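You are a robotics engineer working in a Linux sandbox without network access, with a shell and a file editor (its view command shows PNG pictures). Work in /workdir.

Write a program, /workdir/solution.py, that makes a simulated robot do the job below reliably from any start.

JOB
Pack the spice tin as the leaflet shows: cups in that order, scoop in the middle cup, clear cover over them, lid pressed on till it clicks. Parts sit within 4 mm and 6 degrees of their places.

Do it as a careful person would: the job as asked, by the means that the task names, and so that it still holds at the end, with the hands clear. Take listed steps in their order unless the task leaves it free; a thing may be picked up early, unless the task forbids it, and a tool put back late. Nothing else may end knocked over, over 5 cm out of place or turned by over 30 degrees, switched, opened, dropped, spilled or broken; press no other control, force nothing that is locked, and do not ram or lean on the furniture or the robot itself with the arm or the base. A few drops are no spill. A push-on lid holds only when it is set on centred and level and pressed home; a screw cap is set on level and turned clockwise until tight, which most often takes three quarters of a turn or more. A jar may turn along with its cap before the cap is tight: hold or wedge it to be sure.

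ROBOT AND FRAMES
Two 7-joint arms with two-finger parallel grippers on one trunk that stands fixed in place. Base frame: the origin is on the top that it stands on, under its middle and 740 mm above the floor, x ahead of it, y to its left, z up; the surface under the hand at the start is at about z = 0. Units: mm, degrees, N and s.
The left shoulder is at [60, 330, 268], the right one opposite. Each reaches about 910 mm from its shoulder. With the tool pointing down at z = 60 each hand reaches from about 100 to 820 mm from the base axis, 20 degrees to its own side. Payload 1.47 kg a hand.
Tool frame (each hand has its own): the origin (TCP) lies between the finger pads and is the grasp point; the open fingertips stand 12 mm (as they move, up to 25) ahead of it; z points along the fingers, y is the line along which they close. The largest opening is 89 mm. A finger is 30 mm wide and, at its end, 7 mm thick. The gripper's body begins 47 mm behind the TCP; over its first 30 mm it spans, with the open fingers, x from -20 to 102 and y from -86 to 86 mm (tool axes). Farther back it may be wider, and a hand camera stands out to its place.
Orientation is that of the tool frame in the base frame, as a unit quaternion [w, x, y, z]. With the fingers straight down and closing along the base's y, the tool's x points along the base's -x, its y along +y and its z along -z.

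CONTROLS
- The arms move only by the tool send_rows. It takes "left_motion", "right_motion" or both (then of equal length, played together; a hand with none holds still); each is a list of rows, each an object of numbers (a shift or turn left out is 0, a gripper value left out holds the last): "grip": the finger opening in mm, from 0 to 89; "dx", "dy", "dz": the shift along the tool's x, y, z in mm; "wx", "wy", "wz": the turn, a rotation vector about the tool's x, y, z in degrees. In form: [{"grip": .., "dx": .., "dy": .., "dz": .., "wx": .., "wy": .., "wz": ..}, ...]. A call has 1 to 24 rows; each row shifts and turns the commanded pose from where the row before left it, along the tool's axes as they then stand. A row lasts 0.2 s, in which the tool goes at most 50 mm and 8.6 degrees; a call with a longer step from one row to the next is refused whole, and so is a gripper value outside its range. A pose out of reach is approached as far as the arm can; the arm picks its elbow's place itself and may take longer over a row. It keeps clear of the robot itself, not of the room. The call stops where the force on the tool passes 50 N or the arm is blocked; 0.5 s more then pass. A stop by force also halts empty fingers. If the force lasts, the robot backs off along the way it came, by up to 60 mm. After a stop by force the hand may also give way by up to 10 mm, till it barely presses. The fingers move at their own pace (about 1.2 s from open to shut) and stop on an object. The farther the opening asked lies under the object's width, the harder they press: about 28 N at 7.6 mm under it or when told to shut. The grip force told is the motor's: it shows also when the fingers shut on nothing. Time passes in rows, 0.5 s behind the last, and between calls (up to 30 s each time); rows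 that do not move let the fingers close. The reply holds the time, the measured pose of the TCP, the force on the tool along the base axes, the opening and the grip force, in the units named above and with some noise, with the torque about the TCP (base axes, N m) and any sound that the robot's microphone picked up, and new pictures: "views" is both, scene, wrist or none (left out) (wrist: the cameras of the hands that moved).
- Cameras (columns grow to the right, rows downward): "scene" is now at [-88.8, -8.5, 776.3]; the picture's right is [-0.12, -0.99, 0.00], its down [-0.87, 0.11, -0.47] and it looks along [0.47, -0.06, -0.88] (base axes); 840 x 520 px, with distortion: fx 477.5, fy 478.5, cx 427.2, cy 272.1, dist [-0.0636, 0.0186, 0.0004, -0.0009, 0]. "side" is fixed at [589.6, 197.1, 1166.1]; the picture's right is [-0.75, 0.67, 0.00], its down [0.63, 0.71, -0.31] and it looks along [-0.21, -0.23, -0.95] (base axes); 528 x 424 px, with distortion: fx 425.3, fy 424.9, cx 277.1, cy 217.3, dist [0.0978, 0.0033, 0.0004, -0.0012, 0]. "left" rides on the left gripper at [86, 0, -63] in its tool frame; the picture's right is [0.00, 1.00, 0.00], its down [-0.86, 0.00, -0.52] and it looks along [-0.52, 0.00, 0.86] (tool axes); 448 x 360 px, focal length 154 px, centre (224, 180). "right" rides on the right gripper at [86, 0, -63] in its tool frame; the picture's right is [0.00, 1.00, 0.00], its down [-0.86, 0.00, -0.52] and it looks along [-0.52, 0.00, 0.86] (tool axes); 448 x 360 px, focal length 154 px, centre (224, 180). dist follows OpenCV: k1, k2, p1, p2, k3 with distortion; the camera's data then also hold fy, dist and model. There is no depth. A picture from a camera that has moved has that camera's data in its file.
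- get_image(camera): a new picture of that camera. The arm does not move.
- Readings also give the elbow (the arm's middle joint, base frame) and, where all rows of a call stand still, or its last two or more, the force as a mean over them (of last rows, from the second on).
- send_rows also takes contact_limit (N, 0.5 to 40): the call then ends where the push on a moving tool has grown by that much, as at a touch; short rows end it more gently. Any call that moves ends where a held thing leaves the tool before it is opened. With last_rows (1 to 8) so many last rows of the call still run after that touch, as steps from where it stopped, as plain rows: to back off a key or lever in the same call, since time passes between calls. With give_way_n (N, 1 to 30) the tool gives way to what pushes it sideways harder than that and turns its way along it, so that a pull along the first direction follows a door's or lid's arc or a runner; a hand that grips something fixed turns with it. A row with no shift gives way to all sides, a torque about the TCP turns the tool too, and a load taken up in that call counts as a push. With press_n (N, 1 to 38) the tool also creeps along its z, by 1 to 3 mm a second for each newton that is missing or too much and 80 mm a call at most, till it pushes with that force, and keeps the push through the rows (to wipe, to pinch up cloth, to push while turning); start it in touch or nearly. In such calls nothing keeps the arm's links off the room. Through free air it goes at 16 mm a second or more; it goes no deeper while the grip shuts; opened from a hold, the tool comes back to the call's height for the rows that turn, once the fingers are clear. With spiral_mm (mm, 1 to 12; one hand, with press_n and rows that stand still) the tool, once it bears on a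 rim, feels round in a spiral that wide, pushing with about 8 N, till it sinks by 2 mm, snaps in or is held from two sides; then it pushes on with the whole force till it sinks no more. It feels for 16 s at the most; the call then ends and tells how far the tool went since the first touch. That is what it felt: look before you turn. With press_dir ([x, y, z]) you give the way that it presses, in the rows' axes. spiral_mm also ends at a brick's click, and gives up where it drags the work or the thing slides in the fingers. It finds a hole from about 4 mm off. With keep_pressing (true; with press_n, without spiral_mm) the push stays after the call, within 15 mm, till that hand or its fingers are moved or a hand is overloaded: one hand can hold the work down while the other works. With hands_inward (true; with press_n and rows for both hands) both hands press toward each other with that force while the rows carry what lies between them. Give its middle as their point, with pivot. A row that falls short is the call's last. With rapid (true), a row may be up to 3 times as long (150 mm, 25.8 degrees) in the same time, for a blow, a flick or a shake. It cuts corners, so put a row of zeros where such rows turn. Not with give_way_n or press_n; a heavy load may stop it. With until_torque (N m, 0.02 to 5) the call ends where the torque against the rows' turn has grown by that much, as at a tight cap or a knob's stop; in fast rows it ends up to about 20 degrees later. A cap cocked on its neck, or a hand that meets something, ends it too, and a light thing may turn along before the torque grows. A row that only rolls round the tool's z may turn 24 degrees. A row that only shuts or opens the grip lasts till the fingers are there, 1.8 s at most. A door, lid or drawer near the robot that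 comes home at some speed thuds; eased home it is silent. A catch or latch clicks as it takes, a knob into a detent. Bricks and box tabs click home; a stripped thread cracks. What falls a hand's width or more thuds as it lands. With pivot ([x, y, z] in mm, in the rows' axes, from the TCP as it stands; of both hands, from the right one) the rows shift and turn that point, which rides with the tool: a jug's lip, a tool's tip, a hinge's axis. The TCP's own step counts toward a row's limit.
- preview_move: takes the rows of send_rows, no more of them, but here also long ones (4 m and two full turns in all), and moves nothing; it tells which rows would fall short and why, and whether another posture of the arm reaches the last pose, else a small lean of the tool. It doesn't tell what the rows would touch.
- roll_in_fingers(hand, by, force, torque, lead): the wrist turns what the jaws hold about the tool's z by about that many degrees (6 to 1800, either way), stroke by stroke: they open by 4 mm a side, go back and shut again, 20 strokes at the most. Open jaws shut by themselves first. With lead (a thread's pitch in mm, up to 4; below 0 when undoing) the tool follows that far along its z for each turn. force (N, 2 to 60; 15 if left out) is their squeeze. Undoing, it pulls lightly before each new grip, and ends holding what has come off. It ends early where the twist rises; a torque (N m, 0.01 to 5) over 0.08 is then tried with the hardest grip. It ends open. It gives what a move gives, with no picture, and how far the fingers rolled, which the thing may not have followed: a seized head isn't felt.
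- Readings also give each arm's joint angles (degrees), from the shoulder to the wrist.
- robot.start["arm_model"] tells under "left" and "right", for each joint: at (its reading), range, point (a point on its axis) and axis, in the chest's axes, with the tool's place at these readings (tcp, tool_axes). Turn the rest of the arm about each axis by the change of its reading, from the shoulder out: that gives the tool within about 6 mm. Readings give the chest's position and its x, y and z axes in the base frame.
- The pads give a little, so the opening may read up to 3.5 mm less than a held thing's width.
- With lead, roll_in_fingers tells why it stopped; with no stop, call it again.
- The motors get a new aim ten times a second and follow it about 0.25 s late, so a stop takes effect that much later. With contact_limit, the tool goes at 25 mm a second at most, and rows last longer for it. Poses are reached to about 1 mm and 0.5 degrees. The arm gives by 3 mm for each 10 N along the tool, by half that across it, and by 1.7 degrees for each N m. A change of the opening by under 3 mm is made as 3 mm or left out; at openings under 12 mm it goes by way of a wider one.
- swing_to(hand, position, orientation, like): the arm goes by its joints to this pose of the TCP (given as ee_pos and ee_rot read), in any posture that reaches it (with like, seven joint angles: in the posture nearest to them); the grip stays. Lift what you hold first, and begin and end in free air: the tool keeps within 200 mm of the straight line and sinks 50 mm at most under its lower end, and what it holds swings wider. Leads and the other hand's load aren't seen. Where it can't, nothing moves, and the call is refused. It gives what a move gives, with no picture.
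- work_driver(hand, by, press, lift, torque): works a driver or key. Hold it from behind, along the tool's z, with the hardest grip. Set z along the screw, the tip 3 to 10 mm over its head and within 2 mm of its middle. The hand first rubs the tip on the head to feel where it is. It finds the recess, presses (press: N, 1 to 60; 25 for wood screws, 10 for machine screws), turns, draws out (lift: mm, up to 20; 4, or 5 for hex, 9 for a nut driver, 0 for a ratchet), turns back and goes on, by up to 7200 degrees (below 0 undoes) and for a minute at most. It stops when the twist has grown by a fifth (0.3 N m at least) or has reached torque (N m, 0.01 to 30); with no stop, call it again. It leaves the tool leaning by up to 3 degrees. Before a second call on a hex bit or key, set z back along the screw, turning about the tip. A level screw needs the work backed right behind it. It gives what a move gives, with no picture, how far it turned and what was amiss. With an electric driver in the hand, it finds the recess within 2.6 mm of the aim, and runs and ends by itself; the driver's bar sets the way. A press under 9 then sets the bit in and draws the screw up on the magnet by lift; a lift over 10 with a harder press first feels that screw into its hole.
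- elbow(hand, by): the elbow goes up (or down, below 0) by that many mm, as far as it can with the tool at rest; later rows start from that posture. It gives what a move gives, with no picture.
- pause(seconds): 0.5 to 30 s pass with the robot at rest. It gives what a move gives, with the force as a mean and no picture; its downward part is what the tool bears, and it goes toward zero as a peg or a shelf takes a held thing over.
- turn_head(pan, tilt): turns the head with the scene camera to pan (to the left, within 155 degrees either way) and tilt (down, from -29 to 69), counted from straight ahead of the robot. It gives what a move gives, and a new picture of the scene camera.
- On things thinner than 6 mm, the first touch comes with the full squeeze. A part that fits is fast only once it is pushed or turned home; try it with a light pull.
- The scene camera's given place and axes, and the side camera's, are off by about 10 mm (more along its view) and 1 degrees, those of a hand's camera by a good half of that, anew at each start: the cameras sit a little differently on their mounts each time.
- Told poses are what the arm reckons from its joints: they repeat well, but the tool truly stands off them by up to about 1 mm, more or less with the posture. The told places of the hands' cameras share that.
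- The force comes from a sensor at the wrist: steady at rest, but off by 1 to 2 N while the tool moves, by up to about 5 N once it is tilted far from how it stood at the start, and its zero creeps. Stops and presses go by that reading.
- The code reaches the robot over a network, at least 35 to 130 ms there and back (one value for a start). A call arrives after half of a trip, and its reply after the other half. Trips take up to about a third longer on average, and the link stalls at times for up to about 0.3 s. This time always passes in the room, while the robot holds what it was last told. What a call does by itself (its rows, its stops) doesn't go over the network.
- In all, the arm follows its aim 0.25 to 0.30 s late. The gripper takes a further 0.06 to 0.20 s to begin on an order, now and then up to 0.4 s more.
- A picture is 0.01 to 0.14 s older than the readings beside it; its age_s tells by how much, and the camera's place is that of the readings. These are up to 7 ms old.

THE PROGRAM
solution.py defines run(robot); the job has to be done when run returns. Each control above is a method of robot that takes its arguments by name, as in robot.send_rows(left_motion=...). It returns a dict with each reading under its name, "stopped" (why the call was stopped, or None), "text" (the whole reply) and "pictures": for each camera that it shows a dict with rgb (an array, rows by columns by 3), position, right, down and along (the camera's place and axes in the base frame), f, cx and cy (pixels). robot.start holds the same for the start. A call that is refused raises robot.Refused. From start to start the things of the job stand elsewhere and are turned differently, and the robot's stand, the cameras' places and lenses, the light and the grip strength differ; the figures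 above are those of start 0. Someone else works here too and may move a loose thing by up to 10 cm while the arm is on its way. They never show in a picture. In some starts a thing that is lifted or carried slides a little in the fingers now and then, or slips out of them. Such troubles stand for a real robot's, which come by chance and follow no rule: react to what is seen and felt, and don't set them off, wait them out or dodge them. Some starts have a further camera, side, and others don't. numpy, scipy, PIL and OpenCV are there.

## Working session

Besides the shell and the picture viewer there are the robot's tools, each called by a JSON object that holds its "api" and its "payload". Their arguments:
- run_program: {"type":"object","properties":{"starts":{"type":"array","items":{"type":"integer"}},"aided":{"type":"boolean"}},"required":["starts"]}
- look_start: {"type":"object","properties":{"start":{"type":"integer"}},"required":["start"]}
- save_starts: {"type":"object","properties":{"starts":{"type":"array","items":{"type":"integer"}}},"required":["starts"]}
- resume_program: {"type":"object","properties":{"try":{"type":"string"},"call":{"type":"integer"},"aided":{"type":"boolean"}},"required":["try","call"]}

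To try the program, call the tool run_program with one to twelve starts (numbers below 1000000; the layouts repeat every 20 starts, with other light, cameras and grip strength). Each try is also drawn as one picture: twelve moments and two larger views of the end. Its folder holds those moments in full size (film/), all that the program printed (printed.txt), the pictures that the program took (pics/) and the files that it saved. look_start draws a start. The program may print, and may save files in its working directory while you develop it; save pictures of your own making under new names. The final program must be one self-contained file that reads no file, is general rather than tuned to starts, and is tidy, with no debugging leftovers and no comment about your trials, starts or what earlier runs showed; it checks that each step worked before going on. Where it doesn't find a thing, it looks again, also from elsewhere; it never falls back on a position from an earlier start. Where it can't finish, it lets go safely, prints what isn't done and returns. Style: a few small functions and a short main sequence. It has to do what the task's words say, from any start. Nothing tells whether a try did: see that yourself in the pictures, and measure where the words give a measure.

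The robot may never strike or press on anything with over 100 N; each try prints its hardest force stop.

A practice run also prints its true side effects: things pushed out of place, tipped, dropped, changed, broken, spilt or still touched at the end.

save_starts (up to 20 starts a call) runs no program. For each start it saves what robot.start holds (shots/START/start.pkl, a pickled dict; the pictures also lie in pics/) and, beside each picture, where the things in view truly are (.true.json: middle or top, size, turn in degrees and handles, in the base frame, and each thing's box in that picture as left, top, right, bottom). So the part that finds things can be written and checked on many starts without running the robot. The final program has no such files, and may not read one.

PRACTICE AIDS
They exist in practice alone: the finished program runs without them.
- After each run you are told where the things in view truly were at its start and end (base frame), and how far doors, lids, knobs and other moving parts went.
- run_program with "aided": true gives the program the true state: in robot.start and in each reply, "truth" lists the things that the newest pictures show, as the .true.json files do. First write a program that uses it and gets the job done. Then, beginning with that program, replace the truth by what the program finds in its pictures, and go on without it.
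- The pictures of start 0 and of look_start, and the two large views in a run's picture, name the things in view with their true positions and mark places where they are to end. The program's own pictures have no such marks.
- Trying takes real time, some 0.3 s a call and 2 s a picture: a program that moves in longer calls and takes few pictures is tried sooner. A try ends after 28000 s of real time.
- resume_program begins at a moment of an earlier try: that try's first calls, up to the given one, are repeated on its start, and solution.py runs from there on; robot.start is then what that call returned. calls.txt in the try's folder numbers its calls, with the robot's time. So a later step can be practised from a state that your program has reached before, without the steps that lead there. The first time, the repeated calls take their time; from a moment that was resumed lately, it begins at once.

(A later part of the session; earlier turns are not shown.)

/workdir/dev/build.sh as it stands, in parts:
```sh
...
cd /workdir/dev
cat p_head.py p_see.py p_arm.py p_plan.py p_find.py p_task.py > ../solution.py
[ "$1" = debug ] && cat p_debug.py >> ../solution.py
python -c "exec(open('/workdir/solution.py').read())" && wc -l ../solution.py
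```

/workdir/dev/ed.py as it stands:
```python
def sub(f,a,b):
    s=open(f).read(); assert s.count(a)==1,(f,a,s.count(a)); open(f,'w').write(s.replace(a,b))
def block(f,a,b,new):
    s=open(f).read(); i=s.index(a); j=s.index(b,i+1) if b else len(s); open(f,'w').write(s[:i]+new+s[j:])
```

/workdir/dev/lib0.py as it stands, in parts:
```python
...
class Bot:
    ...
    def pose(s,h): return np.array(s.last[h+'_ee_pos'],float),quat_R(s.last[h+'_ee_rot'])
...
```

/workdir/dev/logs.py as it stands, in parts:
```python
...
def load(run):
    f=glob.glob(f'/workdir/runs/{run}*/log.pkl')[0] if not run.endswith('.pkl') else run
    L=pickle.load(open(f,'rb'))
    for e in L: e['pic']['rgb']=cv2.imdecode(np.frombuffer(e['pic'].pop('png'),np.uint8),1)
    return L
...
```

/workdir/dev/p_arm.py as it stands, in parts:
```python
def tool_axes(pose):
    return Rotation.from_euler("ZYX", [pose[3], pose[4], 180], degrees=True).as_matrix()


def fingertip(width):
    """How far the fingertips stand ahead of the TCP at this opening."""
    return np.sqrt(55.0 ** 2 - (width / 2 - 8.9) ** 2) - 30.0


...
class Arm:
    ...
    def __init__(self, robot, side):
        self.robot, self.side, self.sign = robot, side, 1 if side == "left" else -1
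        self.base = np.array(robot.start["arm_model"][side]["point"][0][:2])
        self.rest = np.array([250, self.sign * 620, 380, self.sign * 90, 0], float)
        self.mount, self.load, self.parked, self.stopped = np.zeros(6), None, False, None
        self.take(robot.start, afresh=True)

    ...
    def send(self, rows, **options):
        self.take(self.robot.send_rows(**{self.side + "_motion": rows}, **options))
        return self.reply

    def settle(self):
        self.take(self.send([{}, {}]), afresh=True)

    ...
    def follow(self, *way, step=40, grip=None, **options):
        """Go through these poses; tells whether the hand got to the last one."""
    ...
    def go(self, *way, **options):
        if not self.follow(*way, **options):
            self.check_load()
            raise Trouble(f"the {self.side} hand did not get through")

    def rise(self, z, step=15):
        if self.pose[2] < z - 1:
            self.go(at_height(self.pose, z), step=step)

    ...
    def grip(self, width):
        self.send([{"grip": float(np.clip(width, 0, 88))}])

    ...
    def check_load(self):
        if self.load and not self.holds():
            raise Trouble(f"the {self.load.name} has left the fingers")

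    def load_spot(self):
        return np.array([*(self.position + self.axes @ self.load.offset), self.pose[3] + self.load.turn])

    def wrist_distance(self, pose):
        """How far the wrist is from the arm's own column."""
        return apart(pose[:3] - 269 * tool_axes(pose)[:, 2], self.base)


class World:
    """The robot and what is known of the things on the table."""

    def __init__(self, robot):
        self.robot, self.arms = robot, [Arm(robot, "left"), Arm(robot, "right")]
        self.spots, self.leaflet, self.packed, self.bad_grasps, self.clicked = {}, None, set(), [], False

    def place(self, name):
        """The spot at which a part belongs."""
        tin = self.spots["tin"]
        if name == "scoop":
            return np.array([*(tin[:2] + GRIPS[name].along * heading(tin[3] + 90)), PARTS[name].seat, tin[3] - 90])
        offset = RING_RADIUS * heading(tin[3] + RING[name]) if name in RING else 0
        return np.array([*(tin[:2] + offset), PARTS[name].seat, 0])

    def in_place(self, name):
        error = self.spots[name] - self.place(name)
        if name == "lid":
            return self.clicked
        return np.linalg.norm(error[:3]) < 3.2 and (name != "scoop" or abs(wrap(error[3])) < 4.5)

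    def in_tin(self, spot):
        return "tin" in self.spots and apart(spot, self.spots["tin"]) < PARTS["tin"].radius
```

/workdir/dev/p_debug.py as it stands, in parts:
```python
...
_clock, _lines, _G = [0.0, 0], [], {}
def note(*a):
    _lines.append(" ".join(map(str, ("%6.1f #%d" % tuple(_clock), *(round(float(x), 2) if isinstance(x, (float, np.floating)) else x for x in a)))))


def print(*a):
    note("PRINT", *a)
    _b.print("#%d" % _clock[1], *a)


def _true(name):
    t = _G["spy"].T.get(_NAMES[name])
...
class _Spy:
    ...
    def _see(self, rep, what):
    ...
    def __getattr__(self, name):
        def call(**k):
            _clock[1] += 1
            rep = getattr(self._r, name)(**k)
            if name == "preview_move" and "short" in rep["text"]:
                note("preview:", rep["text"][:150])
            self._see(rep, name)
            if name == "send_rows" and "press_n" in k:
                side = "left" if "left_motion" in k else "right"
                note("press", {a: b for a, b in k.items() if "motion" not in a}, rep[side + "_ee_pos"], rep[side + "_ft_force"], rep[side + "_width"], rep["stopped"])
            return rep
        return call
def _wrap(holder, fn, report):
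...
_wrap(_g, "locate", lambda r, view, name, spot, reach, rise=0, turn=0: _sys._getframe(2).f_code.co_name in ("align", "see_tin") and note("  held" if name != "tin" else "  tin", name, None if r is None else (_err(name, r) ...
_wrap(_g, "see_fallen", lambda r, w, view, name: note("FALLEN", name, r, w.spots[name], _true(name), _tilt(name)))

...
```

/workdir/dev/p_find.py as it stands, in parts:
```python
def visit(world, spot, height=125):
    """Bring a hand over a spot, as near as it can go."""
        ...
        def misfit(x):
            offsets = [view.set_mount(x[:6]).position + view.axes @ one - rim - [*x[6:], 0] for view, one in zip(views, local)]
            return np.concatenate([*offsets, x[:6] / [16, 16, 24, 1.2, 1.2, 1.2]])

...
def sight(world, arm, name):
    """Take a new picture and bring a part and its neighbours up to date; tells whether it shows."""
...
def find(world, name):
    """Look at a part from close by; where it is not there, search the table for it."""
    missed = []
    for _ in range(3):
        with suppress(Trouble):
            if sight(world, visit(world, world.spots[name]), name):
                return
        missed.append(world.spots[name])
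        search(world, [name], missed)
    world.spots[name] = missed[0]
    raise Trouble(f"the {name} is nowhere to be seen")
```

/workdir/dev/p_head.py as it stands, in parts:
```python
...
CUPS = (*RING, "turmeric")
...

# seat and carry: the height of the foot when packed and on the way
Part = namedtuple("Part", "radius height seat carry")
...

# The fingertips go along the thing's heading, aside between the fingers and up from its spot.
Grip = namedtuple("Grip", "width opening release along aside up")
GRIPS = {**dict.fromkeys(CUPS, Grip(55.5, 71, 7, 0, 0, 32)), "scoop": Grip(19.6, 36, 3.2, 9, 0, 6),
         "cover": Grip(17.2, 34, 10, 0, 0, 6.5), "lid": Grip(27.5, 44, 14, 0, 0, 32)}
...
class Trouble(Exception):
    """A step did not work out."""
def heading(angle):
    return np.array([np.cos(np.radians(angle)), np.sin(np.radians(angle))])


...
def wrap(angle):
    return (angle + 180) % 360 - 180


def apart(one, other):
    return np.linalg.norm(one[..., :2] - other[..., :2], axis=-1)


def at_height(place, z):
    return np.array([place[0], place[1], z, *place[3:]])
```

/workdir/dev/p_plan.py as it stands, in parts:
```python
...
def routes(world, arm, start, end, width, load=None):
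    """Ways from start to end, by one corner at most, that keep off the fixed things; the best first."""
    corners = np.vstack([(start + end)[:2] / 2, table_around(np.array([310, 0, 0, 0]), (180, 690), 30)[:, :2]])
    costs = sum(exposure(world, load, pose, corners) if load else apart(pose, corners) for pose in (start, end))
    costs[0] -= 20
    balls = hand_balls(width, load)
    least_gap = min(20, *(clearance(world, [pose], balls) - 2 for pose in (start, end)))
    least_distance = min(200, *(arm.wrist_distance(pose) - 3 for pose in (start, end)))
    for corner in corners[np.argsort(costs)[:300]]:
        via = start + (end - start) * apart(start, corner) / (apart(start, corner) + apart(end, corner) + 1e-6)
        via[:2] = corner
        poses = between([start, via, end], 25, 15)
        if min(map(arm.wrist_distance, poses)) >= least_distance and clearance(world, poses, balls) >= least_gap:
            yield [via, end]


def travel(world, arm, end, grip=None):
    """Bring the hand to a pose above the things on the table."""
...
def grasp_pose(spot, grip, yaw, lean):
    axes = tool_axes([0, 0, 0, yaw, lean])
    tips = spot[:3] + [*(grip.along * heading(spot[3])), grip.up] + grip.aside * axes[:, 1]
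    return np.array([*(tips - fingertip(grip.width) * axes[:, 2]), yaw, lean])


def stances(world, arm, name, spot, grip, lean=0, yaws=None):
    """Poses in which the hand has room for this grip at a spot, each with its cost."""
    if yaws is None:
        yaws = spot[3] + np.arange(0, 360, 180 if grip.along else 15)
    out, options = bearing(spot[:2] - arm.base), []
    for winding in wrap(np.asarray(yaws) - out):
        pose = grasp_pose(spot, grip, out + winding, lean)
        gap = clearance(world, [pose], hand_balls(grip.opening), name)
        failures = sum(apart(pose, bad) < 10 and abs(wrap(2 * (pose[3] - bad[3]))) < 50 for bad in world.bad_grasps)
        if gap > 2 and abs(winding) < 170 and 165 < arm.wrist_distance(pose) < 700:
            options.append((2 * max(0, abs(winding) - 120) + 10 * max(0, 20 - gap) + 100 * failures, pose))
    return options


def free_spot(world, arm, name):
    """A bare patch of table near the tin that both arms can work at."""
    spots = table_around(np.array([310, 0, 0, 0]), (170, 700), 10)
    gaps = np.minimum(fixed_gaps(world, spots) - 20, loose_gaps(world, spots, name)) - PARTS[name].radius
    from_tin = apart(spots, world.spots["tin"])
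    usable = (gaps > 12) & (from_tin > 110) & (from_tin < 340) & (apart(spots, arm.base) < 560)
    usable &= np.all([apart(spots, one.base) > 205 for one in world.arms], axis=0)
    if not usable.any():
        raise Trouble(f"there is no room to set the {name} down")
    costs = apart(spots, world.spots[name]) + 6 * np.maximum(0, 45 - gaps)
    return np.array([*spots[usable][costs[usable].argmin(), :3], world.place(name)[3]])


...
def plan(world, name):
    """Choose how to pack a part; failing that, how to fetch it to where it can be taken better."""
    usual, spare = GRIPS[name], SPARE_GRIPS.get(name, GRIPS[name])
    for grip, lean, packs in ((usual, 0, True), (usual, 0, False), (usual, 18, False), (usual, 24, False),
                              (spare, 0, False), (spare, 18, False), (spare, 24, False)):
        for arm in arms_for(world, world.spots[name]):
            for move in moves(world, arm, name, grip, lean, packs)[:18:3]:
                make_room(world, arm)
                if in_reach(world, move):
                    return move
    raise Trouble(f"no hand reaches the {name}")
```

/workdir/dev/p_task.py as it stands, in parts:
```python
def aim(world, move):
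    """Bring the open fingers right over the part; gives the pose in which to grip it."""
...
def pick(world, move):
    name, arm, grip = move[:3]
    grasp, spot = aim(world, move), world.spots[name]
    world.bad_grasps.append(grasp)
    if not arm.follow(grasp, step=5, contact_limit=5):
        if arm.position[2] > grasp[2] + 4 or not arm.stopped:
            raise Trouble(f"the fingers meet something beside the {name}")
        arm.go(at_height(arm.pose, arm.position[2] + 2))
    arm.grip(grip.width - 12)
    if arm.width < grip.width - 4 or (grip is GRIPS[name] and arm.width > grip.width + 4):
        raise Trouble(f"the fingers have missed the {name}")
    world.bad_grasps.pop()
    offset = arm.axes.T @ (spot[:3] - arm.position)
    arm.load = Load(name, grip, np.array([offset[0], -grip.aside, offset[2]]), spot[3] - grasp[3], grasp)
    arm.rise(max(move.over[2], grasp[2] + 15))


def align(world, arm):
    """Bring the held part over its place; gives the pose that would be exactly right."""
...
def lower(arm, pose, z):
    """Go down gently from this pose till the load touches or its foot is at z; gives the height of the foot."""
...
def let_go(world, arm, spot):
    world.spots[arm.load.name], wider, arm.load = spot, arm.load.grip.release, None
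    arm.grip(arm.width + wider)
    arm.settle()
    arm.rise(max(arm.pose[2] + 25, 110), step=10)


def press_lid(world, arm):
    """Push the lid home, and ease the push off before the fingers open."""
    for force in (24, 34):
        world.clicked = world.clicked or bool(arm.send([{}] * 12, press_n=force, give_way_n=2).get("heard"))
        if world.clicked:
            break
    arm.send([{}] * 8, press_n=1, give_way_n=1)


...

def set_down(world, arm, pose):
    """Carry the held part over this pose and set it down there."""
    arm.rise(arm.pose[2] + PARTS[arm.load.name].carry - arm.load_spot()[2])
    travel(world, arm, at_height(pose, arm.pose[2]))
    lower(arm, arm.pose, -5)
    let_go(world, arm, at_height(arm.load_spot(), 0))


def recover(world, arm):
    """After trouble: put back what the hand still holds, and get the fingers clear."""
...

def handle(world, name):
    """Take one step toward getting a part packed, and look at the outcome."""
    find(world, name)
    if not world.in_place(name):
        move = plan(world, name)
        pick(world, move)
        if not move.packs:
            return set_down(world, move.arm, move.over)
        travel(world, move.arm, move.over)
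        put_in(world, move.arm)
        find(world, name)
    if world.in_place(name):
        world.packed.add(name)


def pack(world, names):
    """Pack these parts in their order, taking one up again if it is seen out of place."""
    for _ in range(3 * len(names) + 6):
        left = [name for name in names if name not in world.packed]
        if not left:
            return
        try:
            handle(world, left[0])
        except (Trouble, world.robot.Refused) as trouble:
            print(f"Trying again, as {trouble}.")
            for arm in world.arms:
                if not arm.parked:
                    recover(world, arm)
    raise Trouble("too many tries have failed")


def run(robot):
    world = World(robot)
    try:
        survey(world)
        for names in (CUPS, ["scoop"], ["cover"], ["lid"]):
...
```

```bash
cd /workdir && cat runs/021_start20/printed.txt
```

```text
before [368.4 -74.8 137.1] 87.7 [0.0, 0.5, 0.1] None [([3.0, 2.0, 24.0], 0), ([58.0, 3.0, 24.0], 0)]
 down [370.5 -71.9  64.3] 18.0 [0.0, 0.5, 0.2] None [([3.0, 2.0, 24.0], 0), ([58.0, 3.0, 24.0], 0)]
 open [370.3 -72.   64.2] 27.6 [-0.7, 0.2, 0.1] None [([4.0, 3.0, 24.0], 0), ([59.0, 3.0, 24.0], 0)]
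 moved [367.8 -74.1  64.3] 27.3 [0.0, 0.8, 0.0] None [([2.0, 1.0, 24.0], 0), ([59.0, 3.0, 24.0], 0)]
 after [366.5 -74.8  99.9] 20.5 [0.0, 0.6, -0.1] None [([2.0, 1.0, 24.0], 0), ([59.0, 3.0, 24.0], 0)]
before [366.5 -74.8  99.9] 20.5 [0.0, 0.6, -0.1] None [([2.0, 1.0, 24.0], 0), ([59.0, 3.0, 24.0], 0)]
 down [426.  -71.4  63.6] 17.1 [0.1, 0.6, 0.0] None [([2.0, 1.0, 24.0], 0), ([59.0, 3.0, 24.0], 0)]
 open [425.9 -71.5  63.6] 25.1 [-0.3, 0.4, 0.0] None [([2.0, 1.0, 24.0], 0), ([59.0, 3.0, 24.0], 0)]
 moved [424.6 -74.6  63.7] 25.1 [0.2, 1.0, 0.3] None [([2.0, 1.0, 24.0], 0), ([59.0, 1.0, 25.0], 2)]
 after [424.2 -74.8 100.3] 20.5 [0.2, 0.5, -0.1] None [([2.0, 1.0, 24.0], 0), ([59.0, 2.0, 24.0], 0)]
before [424.2 -74.8 100.3] 20.5 [0.2, 0.5, -0.1] None [([2.0, 1.0, 24.0], 0), ([59.0, 2.0, 24.0], 0)]
 down [369.3 -72.9  63.8] 17.1 [0.2, 0.7, 0.1] None [([2.0, 1.0, 24.0], 0), ([59.0, 2.0, 24.0], 0)]
 open [369.3 -73.   63.5] 29.4 [0.1, 0.7, -0.6] None [([2.0, 1.0, 25.0], 2), ([59.0, 2.0, 24.0], 0)]
 moved [365.1 -74.8  64. ] 29.4 [0.3, 0.6, -0.6] None [([-2.0, 0.0, 25.0], 2), ([59.0, 2.0, 24.0], 0)]
 after [364.8 -74.5  99.9] 19.5 [0.0, 0.6, 0.1] None [([-2.0, 0.0, 25.0], 2), ([59.0, 2.0, 24.0], 0)]
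before [364.8 -74.5  99.9] 19.5 [0.0, 0.6, 0.1] None [([-2.0, 0.0, 25.0], 2), ([59.0, 2.0, 24.0], 0)]
 down [365.8 -74.6  63. ] 16.7 [0.0, 0.7, 0.1] None [([-2.0, 0.0, 25.0], 2), ([59.0, 2.0, 24.0], 0)]
 open [365.8 -74.7  62.8] 27.3 [0.5, 0.5, -0.5] None [([-2.0, 0.0, 25.0], 2), ([59.0, 2.0, 24.0], 0)]
 moved [366.7 -73.6  64.2] 26.7 [0.0, 0.5, -0.4] None [([-2.0, 0.0, 26.0], 3), ([59.0, 2.0, 24.0], 0)]
 after [366.3 -73.  100.6] 20.1 [0.1, 0.5, 0.1] None [([-2.0, 1.0, 24.0], 1), ([59.0, 2.0, 24.0], 0)]
```

```bash
cd /workdir && cd dev && python - <<'E'
from ed import *
f='p_head.py'
block(f,'# seat and carry','# The fingertips go','''# seat and carry: the height of the foot when packed and on the way;
# fall: how far over its seat a part is let go, where the fingers have no room to go with it
Part = namedtuple("Part", "radius height seat carry fall")
CUP = Part(28, 40, 4, 58, 10)
PARTS = {**dict.fromkeys(CUPS, CUP), "scoop": Part(29, 11, 30, 58, 2.8), "cover": Part(85.5, 16, 44, 58, 0),
         "lid": Part(92.5, 47, 39.5, 72, 0), "tin": Part(88.5, 48, 0, 0, 0)}

''')
sub(f,'Grip(19.6, 36, 3.2, 9, 0, 6)','Grip(19.6, 36, 2.6, 9, 0, 6)')
f='p_arm.py'
sub(f,'''        self.mount, self.load, self.parked, self.stopped = np.zeros(6), None, False, None
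''','''        self.mount, self.load, self.parked, self.stopped, self.bad_grasps = np.zeros(6), None, False, None, []
''')
block(f,'    def wrist_distance','class World','''    def wrist_room(self, pose):
        """How far the wrist keeps from the shoulder and from the column under it."""
        along = tool_axes(pose)[:, 2]
        wrist = pose[:3] - 247 * along - [*self.base, 268]
        from_shoulder = np.hypot(wrist @ along, np.linalg.norm(np.cross(wrist, along)) - 76)
        return min(from_shoulder, np.linalg.norm(wrist[:2]) - 40)


''')
sub(f,'''        self.spots, self.leaflet, self.packed, self.bad_grasps, self.clicked = {}, None, set(), [], False
''','''        self.spots, self.leaflet, self.packed, self.clicked = {}, None, set(), False
''')
block(f,'    def in_place','    def in_tin','''    def misfit(self, name):
        return np.linalg.norm((self.spots[name] - self.place(name))[:3])

    def in_place(self, name):
        """The scoop hardly shows against the turmeric, so its last look counts for less."""
        if name == "scoop":
            return self.misfit(name) < 8 and abs(wrap(self.spots[name][3] - self.place(name)[3])) < 15
        return self.clicked if name == "lid" else self.misfit(name) < 3.6

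''')
f='p_plan.py'
sub(f,'''    least_distance = min(200, *(arm.wrist_distance(pose) - 3 for pose in (start, end)))''','''    least_room = min(160, *(arm.wrist_room(pose) - 3 for pose in (start, end)))''')
sub(f,'min(map(arm.wrist_distance, poses)) >= least_distance','min(map(arm.wrist_room, poses)) >= least_room')
sub(f,'''    axes = tool_axes([0, 0, 0, yaw, lean])
    tips = spot[:3] + [*(grip.along * heading(spot[3])), grip.up] + grip.aside * axes[:, 1]
    return np.array([*(tips - fingertip(grip.width) * axes[:, 2]), yaw, lean])
''','''    """A leaning hand grips with the lower corners of its fingertips."""
    tips = spot[:3] + [*(grip.along * heading(spot[3])), grip.up]
    return np.array([*(tips - tool_axes([0, 0, 0, yaw, lean]) @ [lean / 3, -grip.aside, fingertip(grip.width)]), yaw, lean])
''')
sub(f,'''        failures = sum(apart(pose, bad) < 10 and abs(wrap(2 * (pose[3] - bad[3]))) < 50 for bad in world.bad_grasps)
        if gap > 2 and abs(winding) < 170 and 165 < arm.wrist_distance(pose) < 700:
            options.append((2 * max(0, abs(winding) - 120) + 10 * max(0, 20 - gap) + 100 * failures, pose))
''','''        failed = [bad for bad in arm.bad_grasps if apart(pose, bad) < 15 and bad[4] == lean]
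        if gap > 2 and abs(winding) < 170 and 132 + 15 * len(failed) < arm.wrist_room(pose) < 625 and len(failed) < 3:
            alike = sum(abs(wrap(2 * (pose[3] - bad[3]))) < 50 for bad in failed)
            options.append((2 * max(0, abs(winding) - 120) + 10 * max(0, 20 - gap) + 100 * alike, pose))
''')
sub(f,'apart(spots, one.base) > 205','apart(spots, one.base) > 225')
sub(f,'''    for grip, lean, packs in ((usual, 0, True), (usual, 0, False), (usual, 18, False), (usual, 24, False),
                              (spare, 0, False), (spare, 18, False), (spare, 24, False)):
''','''    for grip, lean, packs in ((usual, 0, True), *product((usual, spare), (0, 18, 26, 34), [False])):
''')
f='p_find.py'
sub(f,'''            if sight(world, visit(world, world.spots[name]), name):
                return
''','''            arm = visit(world, world.spots[name])
            if sight(world, arm, name):
                return arm
''')
sub(f,'''"""Look at a part from close by; where it is not there, search the table for it."""''','''"""Look at a part from close by, searching the table if it is not there; gives the arm that sees it."""''')
f='p_task.py'
sub(f,'''    grasp, spot = aim(world, move), world.spots[name]
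    world.bad_grasps.append(grasp)
''','''    arm.bad_grasps.append(move.grasp)
    grasp, spot = aim(world, move), world.spots[name]
''')
sub(f,'world.bad_grasps.pop()','arm.bad_grasps.pop()')
block(f,'def press_lid','def set_down','''def ease_off(arm):
    arm.send([{}] * 8, press_n=1, give_way_n=1)
    arm.settle()
    arm.check_load()


def press_lid(world, arm):
    for force in (24, 34):
        world.clicked = world.clicked or bool(arm.send([{}] * 12, press_n=force, give_way_n=2).get("heard"))
    ease_off(arm)


def put_in(world, arm):
    """Set the held part down at its place; a cover or lid that lands on the rim feels its way in."""
    name = arm.load.name
    fall = PARTS[name].fall if world.packed else 0
    deep_enough = PARTS[name].seat + fall + (2.5 if name == "cover" else 4.5)
    foot = lower(arm, align(world, arm), PARTS[name].seat + (fall or -5))
    if name in ("cover", "lid") and deep_enough < foot < PARTS["tin"].height + 2.5:
        arm.send([{}] * 4, press_n=5, spiral_mm=4)
        ease_off(arm)
    if arm.load_spot()[2] > deep_enough:
        raise Trouble(f"the {name} does not go in")
    if name == "lid":
        press_lid(world, arm)
    let_go(world, arm, world.place(name))


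def nudge(world, arm, name):
    """Slide a cup to its place with the fingers spread inside its rim."""
    start, end = (np.array([*spot[:2], 39 + fingertip(26), arm.pose[3], 0]) for spot in (world.spots[name], world.place(name)))
    arm.go(at_height(start, 90), grip=18)
    arm.go(start, step=2.5, contact_limit=3)
    arm.grip(27.5)
    arm.follow(end, step=1, contact_limit=5)
    arm.grip(20)
    arm.rise(110, step=10)


''')
sub(f,'''    for force in (24, 34):
        world.clicked = world.clicked or bool(arm.send([{}] * 12, press_n=force, give_way_n=2).get("heard"))
''','''    """Push the lid till it clicks."""
    for force in (24, 34):
        world.clicked = world.clicked or bool(arm.send([{}] * 12, press_n=force, give_way_n=2).get("heard"))
''')
block(f,'def handle','def run','''def handle(world, name):
    """Take one step toward getting a part packed, and look at the outcome."""
    arm = find(world, name)
    if not (world.in_place(name) or name in CUPS and world.misfit(name) < 12):
        move = plan(world, name)
        pick(world, move)
        if not move.packs:
            return set_down(world, move.arm, move.over)
        travel(world, move.arm, move.over)
        put_in(world, move.arm)
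        arm = find(world, name)
    if name in CUPS and 2.3 < world.misfit(name) < 12:
        nudge(world, arm, name)
        find(world, name)
    if world.in_place(name):
        world.packed.add(name)


def pack(world, names):
    """Pack these parts in their order, taking one up again if it is seen out of place."""
    tries = dict.fromkeys(names, 0)
    while name := next((name for name in names if name not in world.packed), None):
        tries[name] += 1
        if tries[name] > 9:
            raise Trouble(f"the {name} does not get to its place")
        try:
            handle(world, name)
        except (Trouble, world.robot.Refused) as trouble:
            print(f"Trying again, as {trouble}.")
            for arm in world.arms:
                if not arm.parked:
                    recover(world, arm)


''')
f='p_debug.py'
sub(f,'''def print(*a):
    note("PRINT", *a)
    _b.print("#%d" % _clock[1], *a)
''','''def print(*a):
    note("PRINT", *a)
    if a != _G.get("said"):
        _b.print("#%d" % _clock[1], *(str(x).replace("Trying again, as the", "") for x in a))
    _G["said"] = a
''')
sub(f,'''            self._see(rep, name)
''','''            self._see(rep, name)
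            if name == "send_rows" and "out of reach" in rep["text"]:
                note("SHORT", [l for l in rep["text"].split("\\n") if "out of reach" in l][0][50:200])
''')
sub(f,'''rep[side + "_width"], rep["stopped"])''','''rep[side + "_width"], rep["stopped"], [l for l in rep["text"].split("\\n") if "spiral" in l or "touch" in l])''')
sub(f,'''_wrap(_g, "see_fallen"''','''_wrap(_g, "nudge", lambda r, w, arm, name: note("NUDGE", name))
_wrap(_g, "see_fallen"''')
E
./build.sh debug; cat p_task.py | sed -n 55,80p; ls ../runs/015_start34 ../runs/012_start24
```

```text
1051 ../solution.py
        if np.linalg.norm(error[:2]) < 1.5 and abs(turn) < 3:
            return pose
        arm.go(pose, step=20)
    raise Trouble(f"the {name} does not come over its place")


def lower(arm, pose, z):
    """Go down gently from this pose till the load touches or its foot is at z; gives the height of the foot."""
    arrived = arm.follow(pose, at_height(pose, arm.position[2] + z - arm.load_spot()[2]), step=2.5, contact_limit=3)
    arm.check_load()
    if not (arrived or arm.stopped):
        raise Trouble(f"the {arm.side} hand cannot go down there")
    return arm.load_spot()[2]


def let_go(world, arm, spot):
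    world.spots[arm.load.name], wider, arm.load = spot, arm.load.grip.release, None
    arm.grip(arm.width + wider)
    arm.settle()
    arm.rise(max(arm.pose[2] + 25, 110), step=10)


def ease_off(arm):
    arm.send([{}] * 8, press_n=1, give_way_n=1)
    arm.settle()
    arm.check_load()
../runs/012_start24:
calls.txt
film
film.png
log.pkl
mounts.pkl
notes.txt
pics
printed.txt
solution.py

../runs/015_start34:
calls.txt
film
film.png
log.pkl
notes.txt
pics
printed.txt
solution.py
```

```bash
cd /workdir && cat > dev/inject.py <<'E'


_align, _hit = align, set()


def align(world, arm):
    pose = _align(world, arm)
    if arm.load.name in ("cover", "lid") and arm.load.name not in _hit:
        _hit.add(arm.load.name)
        pose[:2] += 3 * heading(1000 * pose[0])
    return pose
E
cat dev/inject.py >> solution.py
```

```text
(no output)
```

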